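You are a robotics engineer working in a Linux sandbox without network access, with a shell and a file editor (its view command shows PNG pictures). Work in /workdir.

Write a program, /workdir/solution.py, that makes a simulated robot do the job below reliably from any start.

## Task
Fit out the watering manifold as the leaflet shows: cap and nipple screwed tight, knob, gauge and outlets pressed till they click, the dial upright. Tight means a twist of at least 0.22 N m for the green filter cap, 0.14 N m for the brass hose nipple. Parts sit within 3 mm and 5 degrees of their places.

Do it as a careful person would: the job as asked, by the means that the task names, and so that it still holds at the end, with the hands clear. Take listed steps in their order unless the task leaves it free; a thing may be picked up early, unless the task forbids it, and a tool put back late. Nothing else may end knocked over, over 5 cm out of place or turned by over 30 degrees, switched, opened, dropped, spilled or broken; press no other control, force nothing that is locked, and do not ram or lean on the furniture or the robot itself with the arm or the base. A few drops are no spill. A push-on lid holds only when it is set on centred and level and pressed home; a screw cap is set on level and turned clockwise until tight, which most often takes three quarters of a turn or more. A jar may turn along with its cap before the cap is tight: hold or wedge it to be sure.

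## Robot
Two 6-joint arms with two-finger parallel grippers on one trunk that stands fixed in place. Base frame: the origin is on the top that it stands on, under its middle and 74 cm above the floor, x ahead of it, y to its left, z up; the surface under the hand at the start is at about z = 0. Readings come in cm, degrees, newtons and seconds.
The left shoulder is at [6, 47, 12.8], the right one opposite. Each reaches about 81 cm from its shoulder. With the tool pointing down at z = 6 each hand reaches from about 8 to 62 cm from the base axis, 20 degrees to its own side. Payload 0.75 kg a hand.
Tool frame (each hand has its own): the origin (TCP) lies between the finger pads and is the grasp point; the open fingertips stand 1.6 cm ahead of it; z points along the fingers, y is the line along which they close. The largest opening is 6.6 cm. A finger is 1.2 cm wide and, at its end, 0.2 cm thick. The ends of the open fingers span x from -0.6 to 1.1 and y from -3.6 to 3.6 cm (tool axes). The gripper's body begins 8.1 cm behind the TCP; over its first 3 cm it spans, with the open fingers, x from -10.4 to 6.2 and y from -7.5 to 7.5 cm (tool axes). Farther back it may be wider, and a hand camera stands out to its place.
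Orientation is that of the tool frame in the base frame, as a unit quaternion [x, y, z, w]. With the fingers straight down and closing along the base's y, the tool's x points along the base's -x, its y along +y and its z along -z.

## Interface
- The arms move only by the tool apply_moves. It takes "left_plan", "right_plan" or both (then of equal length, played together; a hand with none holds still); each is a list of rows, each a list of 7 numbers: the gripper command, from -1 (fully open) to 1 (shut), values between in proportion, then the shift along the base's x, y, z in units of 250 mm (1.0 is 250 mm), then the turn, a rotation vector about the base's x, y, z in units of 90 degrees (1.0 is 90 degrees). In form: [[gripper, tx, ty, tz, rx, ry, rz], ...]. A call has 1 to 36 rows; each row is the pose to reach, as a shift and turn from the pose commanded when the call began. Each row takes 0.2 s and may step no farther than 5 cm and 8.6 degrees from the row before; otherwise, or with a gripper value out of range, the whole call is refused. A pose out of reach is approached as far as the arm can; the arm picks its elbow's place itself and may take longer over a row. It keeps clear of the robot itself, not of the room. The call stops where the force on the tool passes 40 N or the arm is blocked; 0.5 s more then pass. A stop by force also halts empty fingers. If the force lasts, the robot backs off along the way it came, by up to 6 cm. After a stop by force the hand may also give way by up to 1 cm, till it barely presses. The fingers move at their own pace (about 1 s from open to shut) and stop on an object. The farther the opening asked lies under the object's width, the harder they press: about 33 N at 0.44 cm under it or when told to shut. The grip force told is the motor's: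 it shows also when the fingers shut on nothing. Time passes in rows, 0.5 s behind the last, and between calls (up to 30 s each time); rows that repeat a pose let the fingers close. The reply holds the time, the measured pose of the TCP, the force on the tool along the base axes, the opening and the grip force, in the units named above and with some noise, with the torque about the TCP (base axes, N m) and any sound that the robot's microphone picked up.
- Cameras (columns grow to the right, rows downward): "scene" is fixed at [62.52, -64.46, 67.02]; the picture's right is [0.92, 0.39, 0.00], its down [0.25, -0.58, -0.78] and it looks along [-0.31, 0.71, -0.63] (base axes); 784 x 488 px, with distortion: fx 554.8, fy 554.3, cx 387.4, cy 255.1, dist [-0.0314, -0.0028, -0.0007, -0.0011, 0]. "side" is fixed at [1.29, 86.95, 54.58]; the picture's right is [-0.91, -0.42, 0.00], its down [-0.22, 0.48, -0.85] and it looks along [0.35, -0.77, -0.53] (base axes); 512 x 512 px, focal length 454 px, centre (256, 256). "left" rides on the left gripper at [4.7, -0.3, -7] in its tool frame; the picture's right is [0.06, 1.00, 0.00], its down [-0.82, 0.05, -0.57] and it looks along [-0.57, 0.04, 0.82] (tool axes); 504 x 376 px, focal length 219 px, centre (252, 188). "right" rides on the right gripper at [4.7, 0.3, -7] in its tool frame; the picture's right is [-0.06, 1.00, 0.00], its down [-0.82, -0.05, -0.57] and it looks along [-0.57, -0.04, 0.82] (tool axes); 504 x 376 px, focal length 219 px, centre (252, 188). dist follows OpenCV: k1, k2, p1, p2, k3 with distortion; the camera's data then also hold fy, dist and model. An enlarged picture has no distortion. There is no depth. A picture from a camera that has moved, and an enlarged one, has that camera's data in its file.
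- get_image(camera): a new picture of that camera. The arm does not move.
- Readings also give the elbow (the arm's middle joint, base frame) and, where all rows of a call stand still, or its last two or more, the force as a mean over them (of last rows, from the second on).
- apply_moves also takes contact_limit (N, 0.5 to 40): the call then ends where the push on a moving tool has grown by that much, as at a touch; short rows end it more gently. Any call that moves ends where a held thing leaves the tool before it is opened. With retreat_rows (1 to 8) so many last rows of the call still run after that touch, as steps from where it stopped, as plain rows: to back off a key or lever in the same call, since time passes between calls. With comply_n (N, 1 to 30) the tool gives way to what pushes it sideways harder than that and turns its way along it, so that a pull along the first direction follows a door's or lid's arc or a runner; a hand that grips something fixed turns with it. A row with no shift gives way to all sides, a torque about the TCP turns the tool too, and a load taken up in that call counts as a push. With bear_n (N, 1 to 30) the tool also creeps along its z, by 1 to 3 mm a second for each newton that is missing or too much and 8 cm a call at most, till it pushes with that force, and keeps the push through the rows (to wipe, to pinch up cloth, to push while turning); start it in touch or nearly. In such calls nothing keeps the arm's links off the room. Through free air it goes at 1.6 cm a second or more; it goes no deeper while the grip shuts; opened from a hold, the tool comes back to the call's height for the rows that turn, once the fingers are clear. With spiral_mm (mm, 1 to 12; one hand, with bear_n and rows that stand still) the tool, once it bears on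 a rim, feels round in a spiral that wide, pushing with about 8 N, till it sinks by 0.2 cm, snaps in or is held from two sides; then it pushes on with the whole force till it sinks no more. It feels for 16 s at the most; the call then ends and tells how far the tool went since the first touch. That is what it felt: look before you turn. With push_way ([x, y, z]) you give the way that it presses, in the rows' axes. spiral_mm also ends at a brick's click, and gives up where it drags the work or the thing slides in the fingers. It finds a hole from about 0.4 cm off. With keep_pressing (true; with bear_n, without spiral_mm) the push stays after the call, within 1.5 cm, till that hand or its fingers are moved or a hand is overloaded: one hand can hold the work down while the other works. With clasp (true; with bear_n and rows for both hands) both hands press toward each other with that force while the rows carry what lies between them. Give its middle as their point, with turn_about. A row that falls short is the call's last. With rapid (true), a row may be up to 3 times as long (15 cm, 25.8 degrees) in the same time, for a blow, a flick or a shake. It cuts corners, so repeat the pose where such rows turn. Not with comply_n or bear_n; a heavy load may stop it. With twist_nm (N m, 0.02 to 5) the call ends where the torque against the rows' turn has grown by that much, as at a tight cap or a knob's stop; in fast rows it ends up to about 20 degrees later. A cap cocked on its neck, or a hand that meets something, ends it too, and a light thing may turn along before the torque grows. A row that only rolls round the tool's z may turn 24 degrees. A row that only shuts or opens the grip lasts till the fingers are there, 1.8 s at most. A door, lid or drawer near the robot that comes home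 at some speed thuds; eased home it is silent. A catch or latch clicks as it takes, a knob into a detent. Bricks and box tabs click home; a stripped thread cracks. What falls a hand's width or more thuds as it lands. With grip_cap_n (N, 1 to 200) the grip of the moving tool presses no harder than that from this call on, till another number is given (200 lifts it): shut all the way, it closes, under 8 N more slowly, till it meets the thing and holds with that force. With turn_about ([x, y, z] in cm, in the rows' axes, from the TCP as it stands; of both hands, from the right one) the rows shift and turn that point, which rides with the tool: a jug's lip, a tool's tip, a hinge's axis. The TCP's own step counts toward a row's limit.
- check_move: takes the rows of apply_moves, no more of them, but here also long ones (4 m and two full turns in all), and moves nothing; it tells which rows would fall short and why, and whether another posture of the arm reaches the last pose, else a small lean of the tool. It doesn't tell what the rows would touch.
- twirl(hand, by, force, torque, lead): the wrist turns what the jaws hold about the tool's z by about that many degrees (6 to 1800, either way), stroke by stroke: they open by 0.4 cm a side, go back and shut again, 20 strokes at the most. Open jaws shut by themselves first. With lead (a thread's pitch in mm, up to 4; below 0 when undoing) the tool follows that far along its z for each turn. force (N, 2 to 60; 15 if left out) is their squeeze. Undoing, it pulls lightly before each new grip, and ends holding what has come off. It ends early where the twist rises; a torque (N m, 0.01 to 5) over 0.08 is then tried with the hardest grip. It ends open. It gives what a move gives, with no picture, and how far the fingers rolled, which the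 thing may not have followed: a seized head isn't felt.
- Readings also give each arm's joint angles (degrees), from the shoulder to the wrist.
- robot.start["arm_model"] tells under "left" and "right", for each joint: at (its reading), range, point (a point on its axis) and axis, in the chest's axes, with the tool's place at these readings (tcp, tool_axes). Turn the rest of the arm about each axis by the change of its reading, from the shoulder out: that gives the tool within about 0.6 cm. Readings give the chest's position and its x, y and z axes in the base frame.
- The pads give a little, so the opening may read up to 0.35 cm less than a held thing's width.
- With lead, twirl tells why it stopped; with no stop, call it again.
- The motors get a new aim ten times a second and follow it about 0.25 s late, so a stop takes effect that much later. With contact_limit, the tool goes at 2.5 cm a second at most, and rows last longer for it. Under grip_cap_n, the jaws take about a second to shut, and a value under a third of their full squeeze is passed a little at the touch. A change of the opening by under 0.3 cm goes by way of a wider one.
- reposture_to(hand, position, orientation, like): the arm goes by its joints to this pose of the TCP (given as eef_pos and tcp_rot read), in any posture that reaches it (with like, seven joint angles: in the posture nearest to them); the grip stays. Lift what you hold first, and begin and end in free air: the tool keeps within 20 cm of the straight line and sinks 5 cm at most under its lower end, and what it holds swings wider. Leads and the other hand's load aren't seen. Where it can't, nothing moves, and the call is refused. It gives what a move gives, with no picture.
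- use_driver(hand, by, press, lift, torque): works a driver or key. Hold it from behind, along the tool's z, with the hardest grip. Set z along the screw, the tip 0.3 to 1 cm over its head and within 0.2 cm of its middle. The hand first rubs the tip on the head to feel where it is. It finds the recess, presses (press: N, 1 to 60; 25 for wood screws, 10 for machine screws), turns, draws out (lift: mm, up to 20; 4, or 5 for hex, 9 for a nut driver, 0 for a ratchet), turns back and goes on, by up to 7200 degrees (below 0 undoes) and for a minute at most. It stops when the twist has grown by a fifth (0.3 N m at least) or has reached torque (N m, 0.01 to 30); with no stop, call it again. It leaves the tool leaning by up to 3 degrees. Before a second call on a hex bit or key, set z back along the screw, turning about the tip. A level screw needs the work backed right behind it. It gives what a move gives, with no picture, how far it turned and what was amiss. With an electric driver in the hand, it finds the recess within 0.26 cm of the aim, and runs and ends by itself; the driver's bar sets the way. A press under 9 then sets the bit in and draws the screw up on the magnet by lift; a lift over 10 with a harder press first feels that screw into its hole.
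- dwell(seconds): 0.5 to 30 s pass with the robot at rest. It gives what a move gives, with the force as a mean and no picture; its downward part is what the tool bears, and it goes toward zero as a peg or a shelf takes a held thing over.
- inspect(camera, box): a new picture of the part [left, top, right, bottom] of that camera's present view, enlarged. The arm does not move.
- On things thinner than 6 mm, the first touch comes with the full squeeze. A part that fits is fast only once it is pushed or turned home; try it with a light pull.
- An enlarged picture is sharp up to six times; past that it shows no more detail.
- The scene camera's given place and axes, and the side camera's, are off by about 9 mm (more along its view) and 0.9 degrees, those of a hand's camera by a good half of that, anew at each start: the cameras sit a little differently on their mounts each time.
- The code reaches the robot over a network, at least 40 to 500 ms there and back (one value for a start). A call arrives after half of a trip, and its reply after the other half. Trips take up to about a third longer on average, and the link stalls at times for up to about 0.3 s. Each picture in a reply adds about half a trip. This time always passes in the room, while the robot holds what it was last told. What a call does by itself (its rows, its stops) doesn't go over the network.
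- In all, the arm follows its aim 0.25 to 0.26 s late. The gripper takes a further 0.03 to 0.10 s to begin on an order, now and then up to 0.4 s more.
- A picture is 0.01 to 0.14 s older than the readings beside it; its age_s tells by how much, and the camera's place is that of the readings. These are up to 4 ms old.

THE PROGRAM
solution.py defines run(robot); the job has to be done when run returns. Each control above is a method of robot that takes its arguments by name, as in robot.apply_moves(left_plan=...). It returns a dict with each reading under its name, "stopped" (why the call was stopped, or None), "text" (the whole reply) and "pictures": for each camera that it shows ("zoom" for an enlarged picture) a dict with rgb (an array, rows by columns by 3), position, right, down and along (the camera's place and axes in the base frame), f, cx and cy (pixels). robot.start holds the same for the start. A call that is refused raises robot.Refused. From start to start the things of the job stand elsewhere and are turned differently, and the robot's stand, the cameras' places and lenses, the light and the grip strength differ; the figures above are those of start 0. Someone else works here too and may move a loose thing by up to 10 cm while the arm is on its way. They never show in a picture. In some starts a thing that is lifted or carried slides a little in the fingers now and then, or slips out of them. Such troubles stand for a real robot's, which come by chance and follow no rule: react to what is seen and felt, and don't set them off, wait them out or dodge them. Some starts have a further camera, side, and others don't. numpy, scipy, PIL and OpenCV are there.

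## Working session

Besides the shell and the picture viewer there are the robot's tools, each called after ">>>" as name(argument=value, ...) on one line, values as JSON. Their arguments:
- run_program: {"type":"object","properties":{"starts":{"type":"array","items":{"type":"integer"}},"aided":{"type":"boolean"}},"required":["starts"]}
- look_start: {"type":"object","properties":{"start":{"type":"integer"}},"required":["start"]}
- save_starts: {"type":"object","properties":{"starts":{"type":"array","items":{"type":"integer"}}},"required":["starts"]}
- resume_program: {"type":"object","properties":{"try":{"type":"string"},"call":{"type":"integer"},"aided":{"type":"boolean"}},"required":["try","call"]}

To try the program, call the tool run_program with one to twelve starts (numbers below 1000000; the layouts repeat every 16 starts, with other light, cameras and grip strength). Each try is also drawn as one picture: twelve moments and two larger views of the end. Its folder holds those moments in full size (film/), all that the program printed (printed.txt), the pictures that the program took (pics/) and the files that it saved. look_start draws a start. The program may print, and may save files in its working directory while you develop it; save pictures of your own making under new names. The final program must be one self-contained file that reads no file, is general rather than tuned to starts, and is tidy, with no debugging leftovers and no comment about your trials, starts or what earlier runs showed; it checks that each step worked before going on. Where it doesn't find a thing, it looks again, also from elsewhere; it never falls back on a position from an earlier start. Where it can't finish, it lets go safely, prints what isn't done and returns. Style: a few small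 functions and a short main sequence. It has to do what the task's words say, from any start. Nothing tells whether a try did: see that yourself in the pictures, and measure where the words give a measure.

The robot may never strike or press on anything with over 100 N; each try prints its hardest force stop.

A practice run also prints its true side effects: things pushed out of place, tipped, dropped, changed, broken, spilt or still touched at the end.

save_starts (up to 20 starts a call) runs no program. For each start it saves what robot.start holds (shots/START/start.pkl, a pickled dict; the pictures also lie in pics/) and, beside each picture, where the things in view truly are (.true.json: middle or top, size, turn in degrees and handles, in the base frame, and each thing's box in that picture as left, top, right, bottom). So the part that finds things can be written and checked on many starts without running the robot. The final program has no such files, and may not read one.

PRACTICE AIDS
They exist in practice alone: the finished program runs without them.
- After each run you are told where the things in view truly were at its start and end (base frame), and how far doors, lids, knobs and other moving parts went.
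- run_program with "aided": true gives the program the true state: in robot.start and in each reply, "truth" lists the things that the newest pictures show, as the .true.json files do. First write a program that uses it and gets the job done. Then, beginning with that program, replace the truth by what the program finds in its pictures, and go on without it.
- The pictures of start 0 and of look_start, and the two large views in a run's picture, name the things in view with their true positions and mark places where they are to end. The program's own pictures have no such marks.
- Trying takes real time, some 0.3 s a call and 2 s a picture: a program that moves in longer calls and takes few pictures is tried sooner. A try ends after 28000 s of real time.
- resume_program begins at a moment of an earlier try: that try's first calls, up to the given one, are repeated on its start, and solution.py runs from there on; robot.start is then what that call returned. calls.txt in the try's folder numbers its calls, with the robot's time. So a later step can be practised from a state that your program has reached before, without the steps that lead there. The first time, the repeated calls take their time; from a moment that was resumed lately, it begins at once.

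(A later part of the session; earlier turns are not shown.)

>>> run_program(starts=[0], aided=true)

```text
start 0: the program ran to its end; ended at 4 s after 7 calls; force stops 0; side effects: none; picture: runs/002_start0/film.png
truly, at the start (base frame, cm): yellow filter screen middle [55.2, 41.6, 2.9], turned 117.0 degrees; orange seal ring middle [46.7, 6.3, 0.3], turned -47.0 degrees; green filter cap middle [49.6, 22.1, 2.0], turned -143.0 degrees; brass hose nipple middle [45.3, 30.2, 2.1], turned -180.0 degrees; black tap knob middle [25.1, 47.2, 1.7], turned -12.0 degrees; pressure gauge middle [22.3, 39.6, 2.0], turned 48.0 degrees; white blanking plug middle [24.5, 6.8, 1.5], turned 36.0 degrees; white blanking plug middle [49.8, -1.1, 1.5], turned -78.0 degrees; red dripper middle [33.2, 15.0, 2.9], turned -123.0 degrees; red dripper middle [29.1, -34.9, 2.1], turned -47.0 degrees; red dripper middle [17.1, -5.9, 2.1], turned -129.0 degrees; blue mister middle [37.2, -25.4, 4.2], turned -92.0 degrees; blue mister middle [42.6, -20.0, 4.2], turned -92.0 degrees; blue mister middle [42.4, -25.6, 4.2], turned -92.0 degrees; outlet block middle [34.7, -22.5, 0.9], turned -92.0 degrees; fitting block middle [41.5, 39.5, 0.9], turned -90.0 degrees
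truly, at the end (base frame, cm): yellow filter screen middle [55.2, 41.6, 2.9], turned 117.0 degrees; orange seal ring middle [46.7, 6.3, 0.3], turned -47.0 degrees; green filter cap middle [49.6, 22.1, 2.0], turned -143.0 degrees; brass hose nipple middle [45.3, 30.2, 2.1], turned -180.0 degrees; black tap knob middle [25.1, 47.2, 1.7], turned -12.0 degrees; pressure gauge middle [22.3, 39.6, 2.0], turned 48.0 degrees; white blanking plug middle [24.5, 6.8, 1.5], turned 36.0 degrees; white blanking plug middle [49.8, -1.1, 1.5], turned -78.0 degrees; red dripper middle [33.2, 15.0, 2.9], turned -123.0 degrees; red dripper middle [29.1, -34.9, 2.1], turned -47.0 degrees; red dripper middle [17.1, -5.9, 2.1], turned -129.0 degrees; blue mister middle [37.2, -25.4, 4.2], turned -92.0 degrees; blue mister middle [42.6, -20.0, 4.2], turned -92.0 degrees; blue mister middle [42.4, -25.6, 4.2], turned -92.0 degrees; outlet block middle [34.7, -22.5, 0.9], turned -92.0 degrees; manifold leaflet middle [64.3, 16.1, 13.3], turned -90.0 degrees
re': [34.7, -22.5, 0.9], 'size': [10.0, 20.0, 1.8], 'yaw': -92.0, 'tilt': 0, 'foot_top_z': [0.0, 1.8]}, {'name': 'fitting block', 'centre': [41.5, 39.5, 0.9], 'size': [14.0, 14.0, 1.8], 'yaw': -90.0, 'tilt': 0, 'foot_top_z': [0.0, 1.8]}]
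2.33 times; it has an f, cx and cy of its own
{'position': array([ 1.29, 86.95, 54.58]), 'right': array([-0.9089, -0.417 ,  0.    ]), 'down': array([-0.2204,  0.4804, -0.8489]), 'along': array([ 0.354 , -0.7716, -0.5285]), 'f': 1056.7, 'cx': 572.5, 'cy': 363.1, 'age_s': 0.071, 'rgb': (512, 512, 3)}
{'position': array([26.21, 16.82, 30.88]), 'right': array([-0.0576,  0.9982,  0.0105]), 'down': array([0.8218, 0.0414, 0.5683]), 'along': array([ 0.5669,  0.0413, -0.8228]), 'f': 425.4, 'cx': 236.5, 'cy': 11.6, 'age_s': 0.042, 'rgb': (376, 504, 3)}
{'position': array([26.21, 16.83, 30.88]), 'right': array([-0.0576,  0.9982,  0.0106]), 'down': array([0.8218, 0.0413, 0.5684]), 'along': array([ 0.5669,  0.0414, -0.8227]), 'f': 345.6, 'cx': 365.4, 'cy': 295.1, 'age_s': 0.034, 'rgb': (376, 504, 3)}
time_s: 3.0
left_eef_pos: [30.63, 9.5, 27.76]
left_tcp_rot: [0.004, 0.953, 0.008, 0.301]
left_force: [-1.9, 7.2, -3.5]
left_moment: [0.15, 0.13, 0.08]
left_width: 6.6
left_finger_force: 0.1
left_joint angles: [70.8, 8.0, 0.0, 77.4, -33.3, 83.7, 70.8]
left_elbow: [9.53, 37.33, 41.62]
right_eef_pos: [28.14, -6.37, 27.54]
right_tcp_rot: [-0.003, 1.0, -0.008, -0.005]
right_force: [2.2, 4.0, 2.9]
right_moment: [-0.19, -0.01, -0.05]
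right_width: 6.63
right_finger_force: 0.1
right_joint angles: [61.4, 25.9, 0.0, 44.0, 0.1, 111.2, 61.1]
right_elbow: [14.67, -30.88, 37.29]
left joints allow a turn about the tool's z of: [240.0, -100.0]
chest position: [0.0, 0.01, 12.8]
chest axes: [[1.0, 0.0, 0.0], [0.0, 1.0, 0.0], [0.0, 0.0, 1.0]]
dict_keys(['stopped', 'text', 'time_s', 'left_eef_pos', 'left_tcp_rot', 'left_force', 'left_moment', 'left_width', 'left_finger_force', 'left_joint angles', 'left_elbow', 'right_eef_pos', 'right_tcp_rot', 'right_force', 'right_moment', 'right_width', 'right_finger_force', 'right_joint angles', 'right_elbow', "left joints allow a turn about the tool's z of", 'chest position', 'chest axes', 'truth', 'pictures']) dict_keys([])
1.50 times; it has an f, cx and cy of its own
{'position': array([22.87,  9.08, 30.71]), 'right': array([-0.0476,  0.9987, -0.0171]), 'down': array([0.3339, 0.032 , 0.9421]), 'along': array([ 0.9414,  0.0391, -0.335 ]), 'f': 219.4, 'cx': 252.0, 'cy': 188.0, 'age_s': 0.055, 'rgb': (376, 504, 3)}
taken
```

```bash
cd /workdir; ls -R runs | head -60; cat runs/002_start0/calls.txt; head -c 1500 runs/002_start0/printed.txt
```

```text
runs:
002_start0

runs/002_start0:
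calls.txt
film
film.png
pics
printed.txt
solution.py

runs/002_start0/film:
00_0s.png
01_0s.png
02_0s.png
03_0s.png
04_0s.png
05_0s.png
06_4s.png
07_4s.png
08_4s.png
09_4s.png
10_4s.png
11_4s.png

runs/002_start0/pics:
000_left.json
000_left.png
000_right.json
000_right.png
000_scene.json
000_scene.png
000_side.json
000_side.png
001_zoom.json
001_zoom.png
002_zoom.json
002_zoom.png
003_zoom.json
003_zoom.png
005_zoom.json
005_zoom.png
006_zoom.json
006_zoom.png
007_left.json
007_left.png
1 0.1 s inspect
2 0.4 s inspect
3 0.7 s inspect
4 3.0 s apply_moves
5 3.2 s inspect
6 3.5 s inspect
7 3.7 s get_image
['Refused', '__class__', '__delattr__', '__dict__', '__dir__', '__doc__', '__eq__', '__firstlineno__', '__format__', '__ge__', '__getattr__', '__getattribute__', '__getstate__', '__gt__', '__hash__', '__init__', '__init_subclass__', '__le__', '__lt__', '__module__', '__ne__', '__new__', '__reduce__', '__reduce_ex__', '__repr__', '__setattr__', '__sizeof__', '__static_attributes__', '__str__', '__subclasshook__', '__weakref__', '_answer', '_n', 'start']
[{'name': 'yellow filter screen', 'centre': [55.2, 41.6, 2.9], 'size': [2.4, 2.4, 5.8], 'yaw': 117.0, 'tilt': 0, 'foot_top_z': [0.0, 5.8]}, {'name': 'orange seal ring', 'centre': [46.7, 6.3, 0.3], 'size': [4.6, 4.6, 0.5], 'yaw': -47.0, 'tilt': 0, 'foot_top_z': [0.0, 0.5]}, {'name': 'green filter cap', 'centre': [49.6, 22.1, 2.0], 'size': [4.7, 4.7, 4.0], 'yaw': -143.0, 'tilt': 0, 'foot_top_z': [0.0, 4.0]}, {'name': 'brass hose nipple', 'centre': [45.3, 30.2, 2.1], 'size': [2.9, 2.9, 4.2], 'yaw': -180.0, 'tilt': 0, 'foot_top_z': [0.0, 4.2]}, {'name': 'black tap knob', 'centre': [25.1, 47.2, 1.7], 'size': [3.0, 3.0, 3.3], 'yaw': -12.0, 'tilt': 0, 'foot_top_z': [0.0, 3.3]}, {'name': 'pressure gauge', 'centre': [22.3, 39.6, 2.0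], 'size': [4.0, 4.0, 3.9], 'yaw': 48.0, 'tilt': 0, 'foot_top_z': [0.0, 3.9]}, {'name': 'white blanking plug', 'centre': [24.5, 6.8, 1.5], 'size': [1.6, 1.6, 3.0], 'yaw': 36.0, 'tilt': 0, 'foot_top_z': [0.0, 3.0]}, {'name': 'white blanking plug', 'centre': [49.8, -1.1, 1.5], 'size': [1.6, 1.6, 3.0], 'yaw': -7
```

```bash
cd /workdir/runs/002_start0/pics; python3 -c "
import cv2,numpy as np
a=[cv2.imread(f) for f in ['002_zoom.png','003_zoom.png','005_zoom.png','006_zoom.png']]
cv2.imwrite('/workdir/tmp/a.png',cv2.resize(np.vstack([np.hstack(a[:2]),np.hstack(a[2:])]),None,fx=1.5,fy=1.5,interpolation=cv2.INTER_CUBIC))"
```

```text
(no output)
```

View /workdir/tmp/a.png

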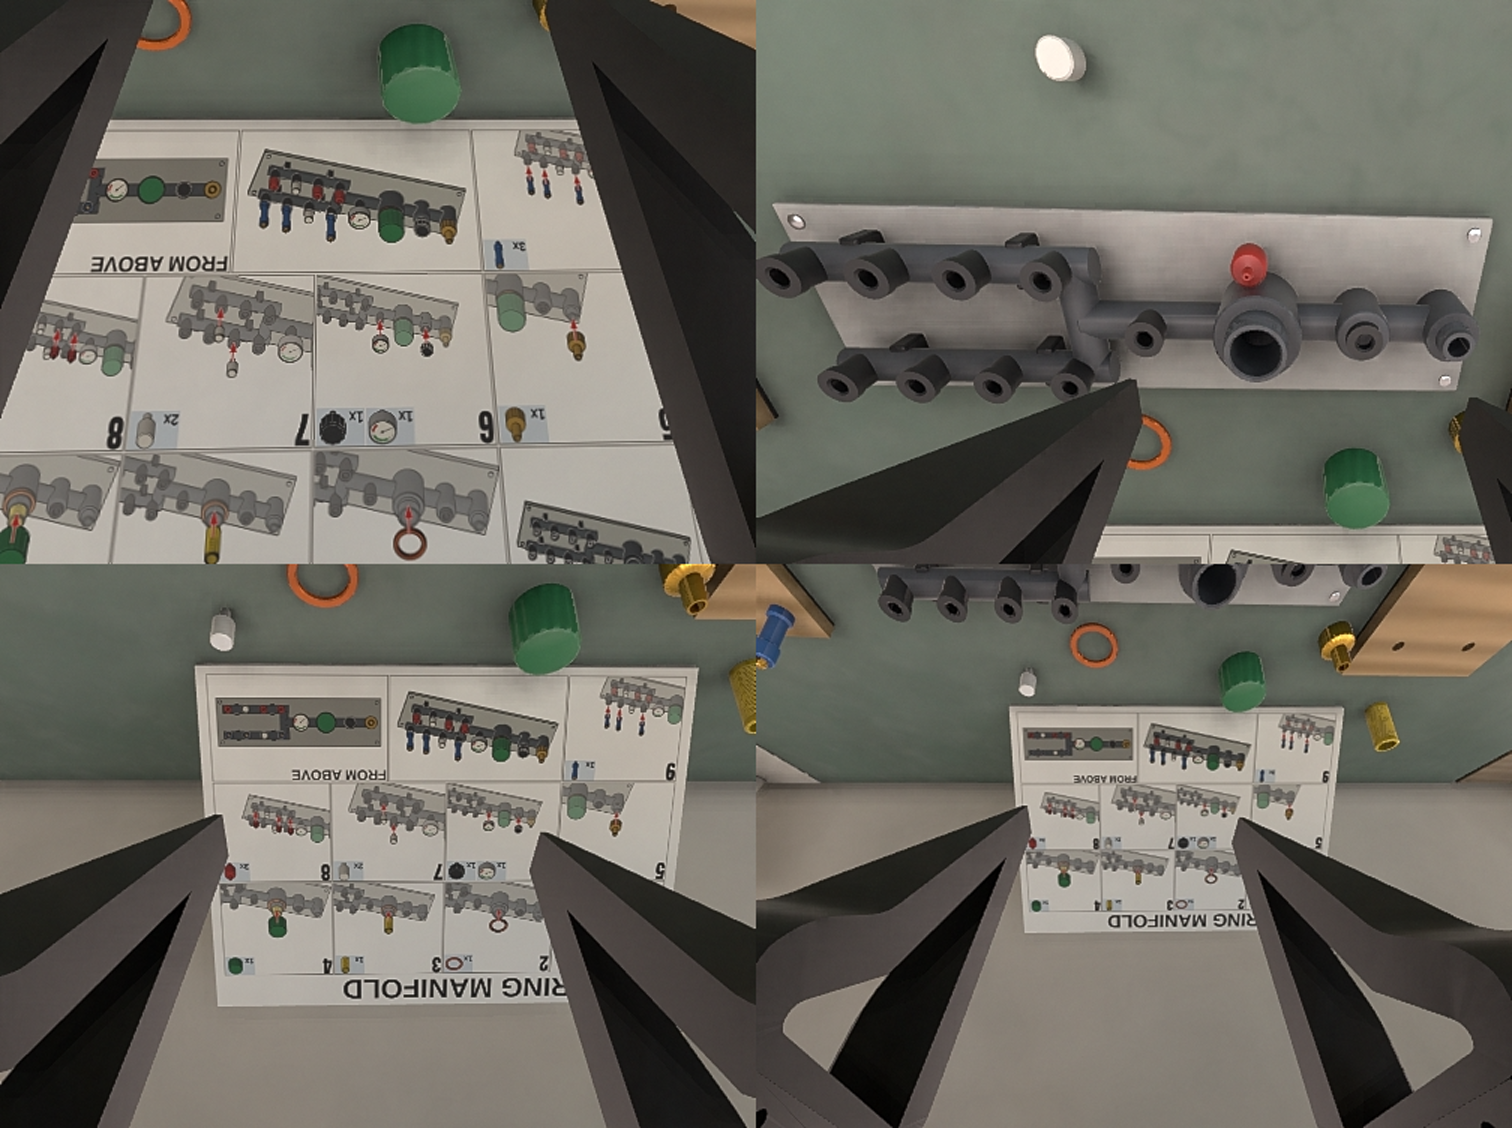

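View /workdir/runs/002_start0/film.png

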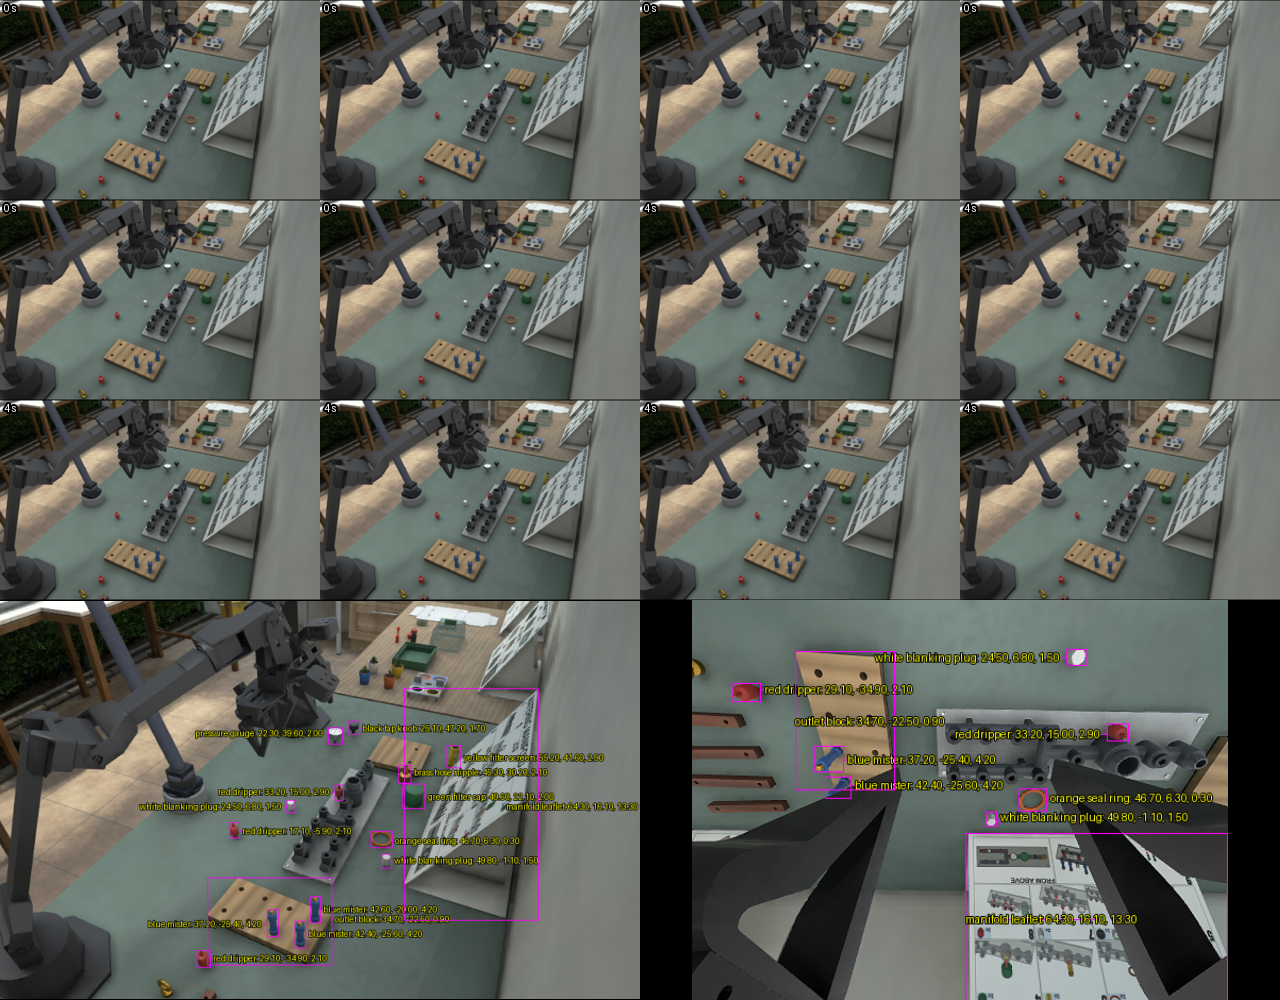

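```bash
cd /workdir; cat > solution.py <<'EOF'
import numpy as np, cv2, pickle
def run(robot):
    rows=[[-1,0.02*i,-0.01*i,0.02*i,0,-0.04*i,0] for i in range(1,9)]
    r=robot.apply_moves(left_plan=rows)
    r=robot.get_image(camera='left')
    p=r['pictures']['left']
    lf=[t for t in r['truth'] if 'leaflet' in t['name']]
    print(lf)
    def proj(X):
        d=np.array(X)-p['position']
        return np.array([d@p['right'],d@p['down']])/(d@p['along'])*p['f']+[p['cx'],p['cy']]
    for z,x in ((20,68),(12,64),(4,59.5)):
        for y in (31,21,11,1):
            u,v=proj([x,y,z])
            print(u,v)
            robot.inspect(camera='left', box=[int(u-42),int(v-31),int(u+42),int(v+31)])
EOF
```

```text
(no output)
```

>>> run_program(starts=[0], aided=true)

```text
start 0: the program ran to its end; ended at 6 s after 14 calls; force stops 0; side effects: none; picture: runs/003_start0/film.png
truly, at the start (base frame, cm): yellow filter screen middle [55.2, 41.6, 2.9], turned 117.0 degrees; orange seal ring middle [46.7, 6.3, 0.3], turned -47.0 degrees; green filter cap middle [49.6, 22.1, 2.0], turned -143.0 degrees; brass hose nipple middle [45.3, 30.2, 2.1], turned -180.0 degrees; black tap knob middle [25.1, 47.2, 1.7], turned -12.0 degrees; pressure gauge middle [22.3, 39.6, 2.0], turned 48.0 degrees; white blanking plug middle [24.5, 6.8, 1.5], turned 36.0 degrees; white blanking plug middle [49.8, -1.1, 1.5], turned -78.0 degrees; red dripper middle [33.2, 15.0, 2.9], turned -123.0 degrees; red dripper middle [29.1, -34.9, 2.1], turned -47.0 degrees; red dripper middle [17.1, -5.9, 2.1], turned -129.0 degrees; blue mister middle [37.2, -25.4, 4.2], turned -92.0 degrees; blue mister middle [42.6, -20.0, 4.2], turned -92.0 degrees; blue mister middle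 [42.4, -25.6, 4.2], turned -92.0 degrees; outlet block middle [34.7, -22.5, 0.9], turned -92.0 degrees; fitting block middle [41.5, 39.5, 0.9], turned -90.0 degrees
truly, at the end (base frame, cm): yellow filter screen middle [55.2, 41.6, 2.9], turned 117.0 degrees; orange seal ring middle [46.7, 6.3, 0.3], turned -47.0 degrees; green filter cap middle [49.6, 22.1, 2.0], turned -143.0 degrees; brass hose nipple middle [45.3, 30.2, 2.1], turned -180.0 degrees; black tap knob middle [25.1, 47.2, 1.7], turned -12.0 degrees; pressure gauge middle [22.3, 39.6, 2.0], turned 48.0 degrees; white blanking plug middle [24.5, 6.8, 1.5], turned 36.0 degrees; white blanking plug middle [49.8, -1.1, 1.5], turned -78.0 degrees; red dripper middle [33.2, 15.0, 2.9], turned -123.0 degrees; red dripper middle [29.1, -34.9, 2.1], turned -47.0 degrees; red dripper middle [17.1, -5.9, 2.1], turned -129.0 degrees; blue mister middle [37.2, -25.4, 4.2], turned -92.0 degrees; blue mister middle [42.6, -20.0, 4.2], turned -92.0 degrees; blue mister middle [42.4, -25.6, 4.2], turned -92.0 degrees; outlet block middle [34.7, -22.5, 0.9], turned -92.0 degrees; manifold leaflet middle [64.3, 16.1, 13.3], turned -90.0 degrees
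[{'name': 'manifold leaflet', 'centre': [64.3, 16.1, 13.3], 'size': [42.0, 19.3, 26.5], 'yaw': -90.0, 'tilt': 0, 'foot_top_z': [0.0, 26.5]}]
327.1525182605933 235.00988039389188
274.9764071305131 233.92060743629168
221.67280310686027 232.80779597625707
167.20476038509193 231.67067470168917
328.2803705360827 188.08072944297712
276.28832203741996 186.49506768629578
223.17650271969922 184.8752549812425
168.9083434417868 183.22017603634018
330.36493141686896 139.75031000555467
278.00828816468385 137.63410439120668
224.51553790421244 135.47197841451128
169.8492957846442 133.2624210154336
```

```bash
cd /workdir/runs/003_start0/pics; python3 -c "
import cv2,numpy as np,glob
a=[cv2.imread(f)[::-1,::-1] for f in sorted(glob.glob('*zoom.png'))]
cv2.imwrite('/workdir/tmp/a.png',np.vstack([np.hstack(a[i:i+4]) for i in (0,4,8)]))"
```

```text
(no output)
```

View /workdir/tmp/a.png

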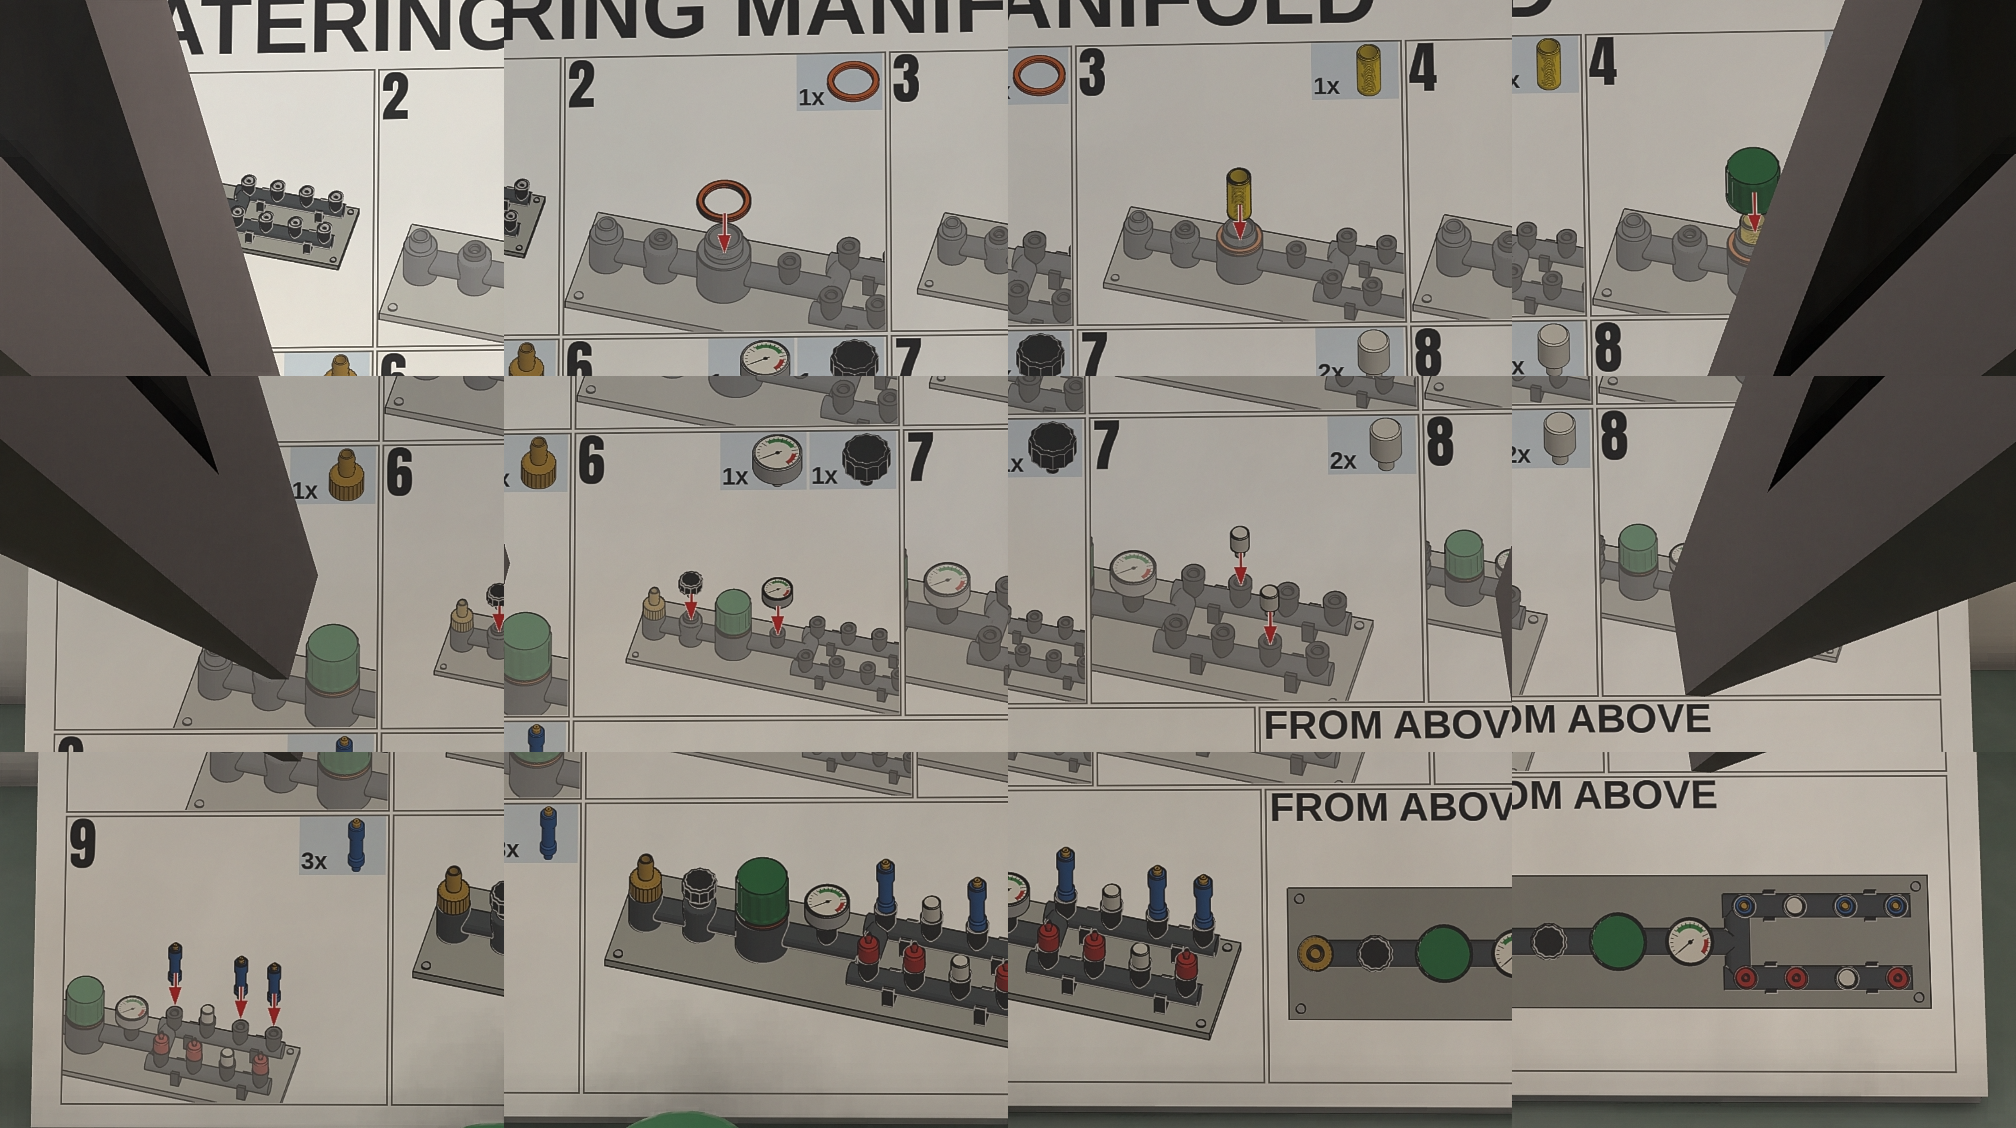

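```bash
cd /workdir; mkdir -p dev; cat > dev/base0.py <<'EOF'
import numpy as np, cv2, pickle, time, os, sys
from scipy.spatial.transform import Rotation as Rot
LOG=[]
def rv(v): return Rot.from_rotvec(v).as_matrix()
def tool(yaw=0,lean=0):
    return rv([0,0,np.radians(yaw)])@rv([0,-np.radians(lean),0])@np.diag([-1.,1,-1])
class Bot:
    def __init__(s,robot):
        s.r=robot; s.last=robot.start; s.g={'left':-1,'right':-1}
    def call(s,name,**k):
        r=getattr(s.r,name)(**k); s.last=r
        LOG.append((name,k,{a:b for a,b in r.items() if a!='pictures'},{c:{a:b for a,b in p.items() if a!='rgb'} for c,p in r.get('pictures',{}).items()}))
        return r
    def pose(s,h):
        return np.array(s.last[h+'_eef_pos']),Rot.from_quat(s.last[h+'_tcp_rot']).as_matrix()
    def rel(s,h,d,w=(0,0,0),step=3.,hold=0,n=None,**k):
        d=np.array(d,float);w=np.array(w,float)
        n=n or max(1,int(np.ceil(max(np.linalg.norm(d)/step,np.degrees(np.linalg.norm(w))/7))))
        rows=[[s.g[h],*(d*i/n/25),*(w*i/n/(np.pi/2))] for i in list(range(1,n+1))+[n]*hold]
        return s.call('apply_moves',**{h+'_plan':[[float(x) for x in r] for r in rows]},**k)
    def go(s,h,p,R,it=1,**k):
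        for _ in range(it):
            p0,R0=s.pose(h)
            r=s.rel(h,np.array(p)-p0,Rot.from_matrix(R@R0.T).as_rotvec(),**k)
        return r
    def zoom(s,h,X,z):
        p,R=s.pose(h)
        c=p+R@[4.7,0,-7]; sg=1 if h=='left' else -1
        d=R.T@(np.array(X)-c)
        a=np.array([-0.57,0.04*sg,0.82]);ri=np.array([0.06*sg,1,0]);do=np.array([-0.82,0.05*sg,-0.57])
        u=252+219.4*(d@ri)/(d@a);v=188+219.4*(d@do)/(d@a)
        w,hh=252/z,188/z
        u=np.clip(u,w,504-w);v=np.clip(v,hh,376-hh)
        return s.call('inspect',camera=h,box=[int(u-w),int(v-hh),int(u+w),int(v+hh)])
def save():
    pickle.dump(LOG,open('log.pkl','wb'))
EOF
cat > dev/e1.py <<'EOF'
def run(robot):
    print(os.getcwd(), os.cpu_count(), os.path.exists('/workdir/dev'))
    b=Bot(robot); h='left'
    t=time.time()
    b.go(h,[33,18,16],tool(0,0)); print(b.pose(h)[0], time.time()-t)
    b.go(h,[33,18,16],tool(0,0)); print(b.pose(h)[0], time.time()-t)
    b.go(h,[33,18,16],tool(0,0)); print(b.pose(h)[0], time.time()-t)
    for ax in range(3):
        for sg in (1,-1,-1,1):
            for i in range(5):
                d=np.zeros(3);d[ax]=0.1*sg
                b.rel(h,d); print(ax,sg,b.pose(h)[0],b.last['left_force'],b.last['left_joint angles'])
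    print(time.time()-t)
    for p,y,l in (([33,18,14],0,0),([36,24,14],0,0),([36,12,14],0,0),([34,3,14],0,0),([38,15,14],180-30,0),([36,10,14],-90,0),([36,20,14],-90,0),([34,18,13],0,25),([32,6,13],0,25)):
        if y==150: continue
        b.go(h,p,tool(y,l),it=2)
        b.call('get_image',camera=h)
        b.zoom(h,[37,p[1],5],2.5)
    print(time.time()-t)
    save()
EOF
cat dev/base0.py dev/e1.py > solution.py
```

```text
(no output)
```

>>> run_program(starts=[0], aided=true)

```text
start 0: the program crashed; ended at 58 s after 66 calls; force stops 0; side effects: none; picture: runs/004_start0/film.png
truly, at the start (base frame, cm): yellow filter screen middle [55.2, 41.6, 2.9], turned 117.0 degrees; orange seal ring middle [46.7, 6.3, 0.3], turned -47.0 degrees; green filter cap middle [49.6, 22.1, 2.0], turned -143.0 degrees; brass hose nipple middle [45.3, 30.2, 2.1], turned -180.0 degrees; black tap knob middle [25.1, 47.2, 1.7], turned -12.0 degrees; pressure gauge middle [22.3, 39.6, 2.0], turned 48.0 degrees; white blanking plug middle [24.5, 6.8, 1.5], turned 36.0 degrees; white blanking plug middle [49.8, -1.1, 1.5], turned -78.0 degrees; red dripper middle [33.2, 15.0, 2.9], turned -123.0 degrees; red dripper middle [29.1, -34.9, 2.1], turned -47.0 degrees; red dripper middle [17.1, -5.9, 2.1], turned -129.0 degrees; blue mister middle [37.2, -25.4, 4.2], turned -92.0 degrees; blue mister middle [42.6, -20.0, 4.2], turned -92.0 degrees; blue mister middle [42.4, -25.6, 4.2], turned -92.0 degrees; outlet block middle [34.7, -22.5, 0.9], turned -92.0 degrees; fitting block middle [41.5, 39.5, 0.9], turned -90.0 degrees
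truly, at the end (base frame, cm): yellow filter screen middle [55.2, 41.6, 2.9], turned 117.0 degrees; orange seal ring middle [46.7, 6.3, 0.3], turned -47.0 degrees; green filter cap middle [49.6, 22.1, 2.0], turned -143.0 degrees; brass hose nipple middle [45.3, 30.2, 2.1], turned -180.0 degrees; black tap knob middle [25.1, 47.2, 1.7], turned -12.0 degrees; pressure gauge middle [22.3, 39.6, 2.0], turned 48.0 degrees; white blanking plug middle [24.5, 6.8, 1.5], turned 36.0 degrees; white blanking plug middle [49.8, -1.1, 1.5], turned -78.0 degrees; red dripper middle [33.2, 15.0, 2.9], turned -123.0 degrees; red dripper middle [29.1, -34.9, 2.1], turned -47.0 degrees; red dripper middle [17.1, -5.9, 2.1], turned -129.0 degrees; blue mister middle [37.2, -25.4, 4.2], turned -92.0 degrees; blue mister middle [42.6, -20.0, 4.2], turned -92.0 degrees; blue mister middle [42.4, -25.6, 4.2], turned -92.0 degrees; fitting block middle [41.5, 39.5, 0.9], turned -90.0 degrees; manifold leaflet middle [64.3, 16.1, 13.3], turned -90.0 degrees
.73] [1.6, -2.8, 2.6] [47.1, 9.2, 0.0, 91.8, 0.1, 79.9, 47.3]
1 1 [33.01 17.89 15.59] [4.8, -4.0, 1.7] [47.1, 9.2, 0.0, 92.1, 0.1, 79.8, 47.3]
1 1 [33.05 18.03 15.52] [5.3, -5.2, 1.9] [46.9, 9.2, 0.0, 92.3, 0.1, 79.8, 47.1]
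2 1 [33.04 18.04 15.52] [4.1, -4.7, 0.6] [46.9, 9.2, 0.0, 92.3, 0.1, 79.8, 47.1]
2 1 [33.04 18.05 15.52] [3.4, -3.3, 1.1] [46.9, 9.2, 0.0, 92.3, 0.1, 79.8, 47.1]
2 1 [33.03 18.05 15.52] [3.6, -2.6, -0.4] [46.9, 9.2, 0.0, 92.3, 0.1, 79.8, 47.1]
2 1 [32.94 18.15 15.51] [-0.5, 1.1, -3.7] [46.9, 9.2, 0.0, 92.3, 0.1, 80.2, 47.1]
2 1 [32.9  18.19 15.54] [-2.3, 0.9, -4.8] [46.9, 9.2, 0.0, 92.3, 0.1, 80.4, 47.1]
2 -1 [32.91 18.18 15.56] [2.0, -2.4, -2.0] [46.9, 9.1, 0.0, 92.3, 0.1, 80.4, 47.1]
2 -1 [32.93 18.16 15.59] [0.9, -0.3, -0.3] [46.9, 9.1, 0.0, 92.3, 0.1, 80.3, 47.1]
2 -1 [32.96 18.12 15.59] [2.5, -1.2, -0.4] [46.9, 9.1, 0.0, 92.3, 0.1, 80.2, 47.1]
2 -1 [33.03 18.05 15.61] [2.7, -4.1, 2.6] [46.9, 9.1, 0.0, 92.3, 0.1, 79.9, 47.1]
2 -1 [33.06 18.02 15.61] [2.2, -2.0, 1.8] [46.9, 9.1, 0.0, 92.3, 0.1, 79.7, 47.1]
2 -1 [33.08 18.01 15.5 ] [3.1, -3.1, 2.4] [46.9, 9.1, 0.0, 92.4, 0.1, 79.5, 47.1]
2 -1 [33.08 17.98 15.43] [3.3, -3.0, 2.2] [46.9, 9.1, 0.0, 92.6, 0.1, 79.2, 47.1]
2 -1 [33.08 17.98 15.41] [2.0, -3.2, 2.9] [46.9, 9.1, 0.0, 92.6, 0.1, 79.2, 47.1]
2 -1 [33.1  17.98 15.36] [2.4, -2.1, 3.3] [46.9, 9.1, 0.0, 92.8, 0.1, 79.0, 47.1]
2 -1 [33.09 17.99 15.35] [3.6, -2.5, 2.8] [46.9, 9.1, 0.0, 92.8, 0.1, 78.9, 47.1]
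2 1 [33.09 18.   15.34] [2.8, -2.5, 1.0] [46.9, 9.1, 0.0, 92.8, 0.1, 78.9, 47.1]
2 1 [33.08 18.   15.33] [2.1, -3.3, 0.8] [46.9, 9.1, 0.0, 92.8, 0.1, 78.9, 47.1]
2 1 [33.07 18.01 15.32] [1.5, -2.3, 1.0] [46.9, 9.1, 0.0, 92.8, 0.1, 78.9, 47.1]
2 1 [33.05 18.05 15.31] [1.7, -2.1, -0.7] [46.9, 9.1, 0.0, 92.9, 0.1, 79.0, 47.1]
2 1 [33.   18.09 15.32] [-2.1, 0.9, -2.6] [46.9, 9.1, 0.0, 92.9, 0.1, 79.3, 47.1]
74.71538496017456
Traceback (most recent call last):
  File "solution.py", line 54, in run
    b.zoom(h,[37,p[1],5],2.5)
    ~~~~~~^^^^^^^^^^^^^^^^^^^
  File "solution.py", line 27, in zoom
    p,R=s.pose(h)
        ~~~~~~^^^
  File "solution.py", line 15, in pose
    return np.array(s.last[h+'_eef_pos']),Rot.from_quat(s.last[h+'_tcp_rot']).as_matrix()
                    ~~~~~~^^^^^^^^^^^^^^
KeyError: 'left_eef_pos'
```

```bash
cd /workdir; d=$(ls -d runs/* | tail -1); cat $d/printed.txt; ls $d $d/pics
```

```text
/workdir/runs/004_start0 2 True
[32.93 18.02 16.36] 1.6077558994293213
[32.98 17.97 15.99] 2.762308120727539
[32.95 18.06 15.8 ] 3.759777307510376
0 1 [33.   18.15 15.68] [-5.6, 5.4, -2.1] [46.9, 8.4, 0.0, 93.1, -0.1, 79.0, 47.1]
0 1 [33.06 18.23 15.67] [-5.2, 4.6, -2.2] [46.8, 8.5, 0.0, 93.0, 0.0, 79.2, 47.0]
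0 1 [33.1  18.19 15.66] [-5.3, 5.3, -2.7] [46.7, 8.7, 0.0, 92.7, 0.0, 79.5, 46.9]
0 1 [33.28 18.27 15.76] [-6.6, 5.6, -2.7] [46.5, 8.9, 0.0, 92.3, 0.0, 79.7, 46.7]
0 1 [33.39 18.34 15.66] [-5.3, 5.0, -1.6] [46.3, 9.0, 0.0, 92.3, 0.0, 79.7, 46.5]
0 -1 [33.4  18.34 15.66] [-3.4, 4.1, -1.8] [46.3, 9.0, 0.0, 92.3, 0.0, 79.7, 46.5]
0 -1 [33.4  18.33 15.67] [-2.9, 4.3, -1.9] [46.3, 9.0, 0.0, 92.2, 0.0, 79.7, 46.5]
0 -1 [33.39 18.3  15.68] [-1.5, 2.4, -1.1] [46.4, 9.0, 0.0, 92.2, 0.0, 79.7, 46.5]
0 -1 [33.27 18.19 15.68] [0.0, 0.0, -0.1] [46.5, 9.0, 0.0, 92.2, 0.0, 79.8, 46.7]
0 -1 [33.21 18.13 15.69] [0.4, -0.6, -0.5] [46.7, 9.0, 0.0, 92.2, 0.0, 79.8, 46.9]
0 -1 [33.2  18.13 15.68] [2.6, -3.0, 2.7] [46.7, 9.0, 0.0, 92.2, 0.0, 79.8, 46.9]
0 -1 [33.12 18.1  15.63] [4.4, -4.2, 2.1] [46.8, 9.0, 0.0, 92.3, 0.0, 79.8, 47.0]
0 -1 [32.95 18.15 15.48] [5.8, -5.4, 1.7] [46.9, 9.0, 0.0, 92.6, 0.0, 79.7, 47.2]
0 -1 [32.85 18.07 15.46] [5.3, -4.6, 0.8] [47.1, 9.0, 0.0, 92.7, 0.0, 79.7, 47.3]
0 -1 [32.72 18.14 15.28] [6.3, -6.7, 1.6] [47.2, 9.0, 0.0, 93.1, 0.1, 79.6, 47.4]
0 1 [32.72 18.15 15.28] [4.5, -6.0, 0.7] [47.2, 9.0, 0.0, 93.1, 0.1, 79.6, 47.4]
0 1 [32.71 18.15 15.28] [4.7, -4.4, 0.2] [47.2, 8.9, 0.0, 93.1, 0.1, 79.6, 47.4]
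0 1 [32.71 18.16 15.29] [1.3, -2.6, 0.3] [47.2, 8.9, 0.0, 93.1, 0.1, 79.6, 47.4]
0 1 [32.72 18.16 15.3 ] [0.2, -1.1, -1.0] [47.2, 8.9, 0.0, 93.1, 0.1, 79.6, 47.3]
0 1 [32.79 18.2  15.3 ] [-3.8, 2.1, -2.7] [47.1, 8.9, 0.0, 93.1, 0.1, 79.6, 47.2]
1 1 [32.88 18.28 15.34] [-0.2, 0.7, -1.4] [46.9, 8.9, 0.0, 93.1, 0.1, 79.6, 47.1]
1 1 [32.89 18.28 15.35] [0.8, -1.2, -0.1] [46.9, 8.9, 0.0, 93.1, 0.1, 79.6, 47.0]
1 1 [32.93 18.32 15.36] [2.2, -3.1, 1.1] [46.8, 8.9, 0.0, 93.1, 0.1, 79.6, 47.0]
1 1 [32.99 18.37 15.34] [5.0, -5.8, 2.0] [46.7, 8.9, 0.0, 93.1, 0.1, 79.6, 46.8]
1 1 [32.99 18.38 15.34] [5.9, -5.7, -0.3] [46.7, 8.9, 0.0, 93.1, 0.1, 79.5, 46.8]
1 -1 [32.98 18.39 15.34] [5.7, -4.8, 0.4] [46.6, 8.8, 0.0, 93.1, 0.1, 79.5, 46.8]
1 -1 [32.98 18.4  15.34] [1.3, -1.9, -0.6] [46.6, 8.8, 0.0, 93.1, 0.1, 79.5, 46.8]
1 -1 [32.98 18.4  15.35] [1.9, -2.2, -0.4] [46.6, 8.8, 0.0, 93.1, 0.1, 79.5, 46.8]
1 -1 [32.98 18.39 15.35] [-0.3, 0.3, -1.5] [46.6, 8.8, 0.0, 93.1, 0.1, 79.5, 46.8]
1 -1 [32.98 18.38 15.37] [-3.3, 2.3, -1.8] [46.7, 8.8, 0.0, 93.1, 0.1, 79.5, 46.8]
1 -1 [32.95 18.23 15.46] [-4.5, 5.4, -3.1] [46.9, 8.8, 0.0, 93.0, 0.1, 79.5, 47.0]
1 -1 [32.95 18.18 15.5 ] [-3.6, 4.4, -1.7] [46.9, 8.8, 0.0, 92.9, 0.1, 79.5, 47.1]
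1 -1 [32.95 18.11 15.56] [-4.0, 6.4, -2.4] [47.0, 8.8, 0.0, 92.7, 0.1, 79.5, 47.2]
1 -1 [33.03 17.94 15.67] [-5.5, 5.8, -1.6] [47.0, 9.0, 0.0, 92.3, 0.1, 79.6, 47.2]
1 -1 [33.1  17.85 15.74] [-5.5, 5.8, -1.8] [47.1, 9.2, 0.0, 91.8, 0.1, 79.9, 47.3]
1 1 [33.1  17.84 15.74] [-1.2, 0.5, 0.4] [47.1, 9.2, 0.0, 91.8, 0.1, 79.9, 47.3]
1 1 [33.1  17.84 15.74] [1.6, -1.2, 0.9] [47.1, 9.2, 0.0, 91.8, 0.1, 79.9, 47.3]
1 1 [33.1  17.84 15.73] [1.6, -2.8, 2.6] [47.1, 9.2, 0.0, 91.8, 0.1, 79.9, 47.3]
1 1 [33.01 17.89 15.59] [4.8, -4.0, 1.7] [47.1, 9.2, 0.0, 92.1, 0.1, 79.8, 47.3]
1 1 [33.05 18.03 15.52] [5.3, -5.2, 1.9] [46.9, 9.2, 0.0, 92.3, 0.1, 79.8, 47.1]
2 1 [33.04 18.04 15.52] [4.1, -4.7, 0.6] [46.9, 9.2, 0.0, 92.3, 0.1, 79.8, 47.1]
2 1 [33.04 18.05 15.52] [3.4, -3.3, 1.1] [46.9, 9.2, 0.0, 92.3, 0.1, 79.8, 47.1]
2 1 [33.03 18.05 15.52] [3.6, -2.6, -0.4] [46.9, 9.2, 0.0, 92.3, 0.1, 79.8, 47.1]
2 1 [32.94 18.15 15.51] [-0.5, 1.1, -3.7] [46.9, 9.2, 0.0, 92.3, 0.1, 80.2, 47.1]
2 1 [32.9  18.19 15.54] [-2.3, 0.9, -4.8] [46.9, 9.2, 0.0, 92.3, 0.1, 80.4, 47.1]
2 -1 [32.91 18.18 15.56] [2.0, -2.4, -2.0] [46.9, 9.1, 0.0, 92.3, 0.1, 80.4, 47.1]
2 -1 [32.93 18.16 15.59] [0.9, -0.3, -0.3] [46.9, 9.1, 0.0, 92.3, 0.1, 80.3, 47.1]
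2 -1 [32.96 18.12 15.59] [2.5, -1.2, -0.4] [46.9, 9.1, 0.0, 92.3, 0.1, 80.2, 47.1]
2 -1 [33.03 18.05 15.61] [2.7, -4.1, 2.6] [46.9, 9.1, 0.0, 92.3, 0.1, 79.9, 47.1]
2 -1 [33.06 18.02 15.61] [2.2, -2.0, 1.8] [46.9, 9.1, 0.0, 92.3, 0.1, 79.7, 47.1]
2 -1 [33.08 18.01 15.5 ] [3.1, -3.1, 2.4] [46.9, 9.1, 0.0, 92.4, 0.1, 79.5, 47.1]
2 -1 [33.08 17.98 15.43] [3.3, -3.0, 2.2] [46.9, 9.1, 0.0, 92.6, 0.1, 79.2, 47.1]
2 -1 [33.08 17.98 15.41] [2.0, -3.2, 2.9] [46.9, 9.1, 0.0, 92.6, 0.1, 79.2, 47.1]
2 -1 [33.1  17.98 15.36] [2.4, -2.1, 3.3] [46.9, 9.1, 0.0, 92.8, 0.1, 79.0, 47.1]
2 -1 [33.09 17.99 15.35] [3.6, -2.5, 2.8] [46.9, 9.1, 0.0, 92.8, 0.1, 78.9, 47.1]
2 1 [33.09 18.   15.34] [2.8, -2.5, 1.0] [46.9, 9.1, 0.0, 92.8, 0.1, 78.9, 47.1]
2 1 [33.08 18.   15.33] [2.1, -3.3, 0.8] [46.9, 9.1, 0.0, 92.8, 0.1, 78.9, 47.1]
2 1 [33.07 18.01 15.32] [1.5, -2.3, 1.0] [46.9, 9.1, 0.0, 92.8, 0.1, 78.9, 47.1]
2 1 [33.05 18.05 15.31] [1.7, -2.1, -0.7] [46.9, 9.1, 0.0, 92.9, 0.1, 79.0, 47.1]
2 1 [33.   18.09 15.32] [-2.1, 0.9, -2.6] [46.9, 9.1, 0.0, 92.9, 0.1, 79.3, 47.1]
74.71538496017456
Traceback (most recent call last):
  File "solution.py", line 54, in run
    b.zoom(h,[37,p[1],5],2.5)
    ~~~~~~^^^^^^^^^^^^^^^^^^^
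  File "solution.py", line 27, in zoom
    p,R=s.pose(h)
        ~~~~~~^^^
  File "solution.py", line 15, in pose
    return np.array(s.last[h+'_eef_pos']),Rot.from_quat(s.last[h+'_tcp_rot']).as_matrix()
                    ~~~~~~^^^^^^^^^^^^^^
KeyError: 'left_eef_pos'
runs/004_start0:
calls.txt
film
film.png
pics
printed.txt
solution.py

runs/004_start0/pics:
000_left.json
000_left.png
000_right.json
000_right.png
000_scene.json
000_scene.png
000_side.json
000_side.png
076_left.json
076_left.png
```

```bash
cd /workdir; sed -i "s/r=getattr(s.r,name)(\*\*k); s.last=r/r=getattr(s.r,name)(**k); s.last=r if 'left_eef_pos' in r else s.last/" dev/base0.py
cat > dev/e1.py <<'EOF'
def run(robot):
    b=Bot(robot); h='left'
    LOG.append(('start',{},{a:v for a,v in robot.start.items() if a!='pictures'},{}))
    t=time.time(); print(t)
    lf={30.78:14,26.08:5,33.64:16}[robot.start['left_eef_pos'][0]]
    b.go('right',[28,-25,24],tool(0,0))
    for p,y,l in (([33,4,14],0,0),([36,10,14],0,0),([38,-2,14],0,0),([36,-11,14],0,0),([36,-4,14],-90,0),([36,6,14],-90,0),([36,-4,14],-45,0),([36,4,14],45,0),([34,4,13],0,25),([32,-8,13],0,25),([36,-10,12],-60,25)):
        p=np.array(p)+[0,lf,0]
        b.go(h,p,tool(y,l))
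        b.call('get_image',camera=h)
        b.zoom(h,[37,p[1],5],2.5)
    print(time.time()-t)
    save()
EOF
cat dev/base0.py dev/e1.py > solution.py
```

```text
(no output)
```

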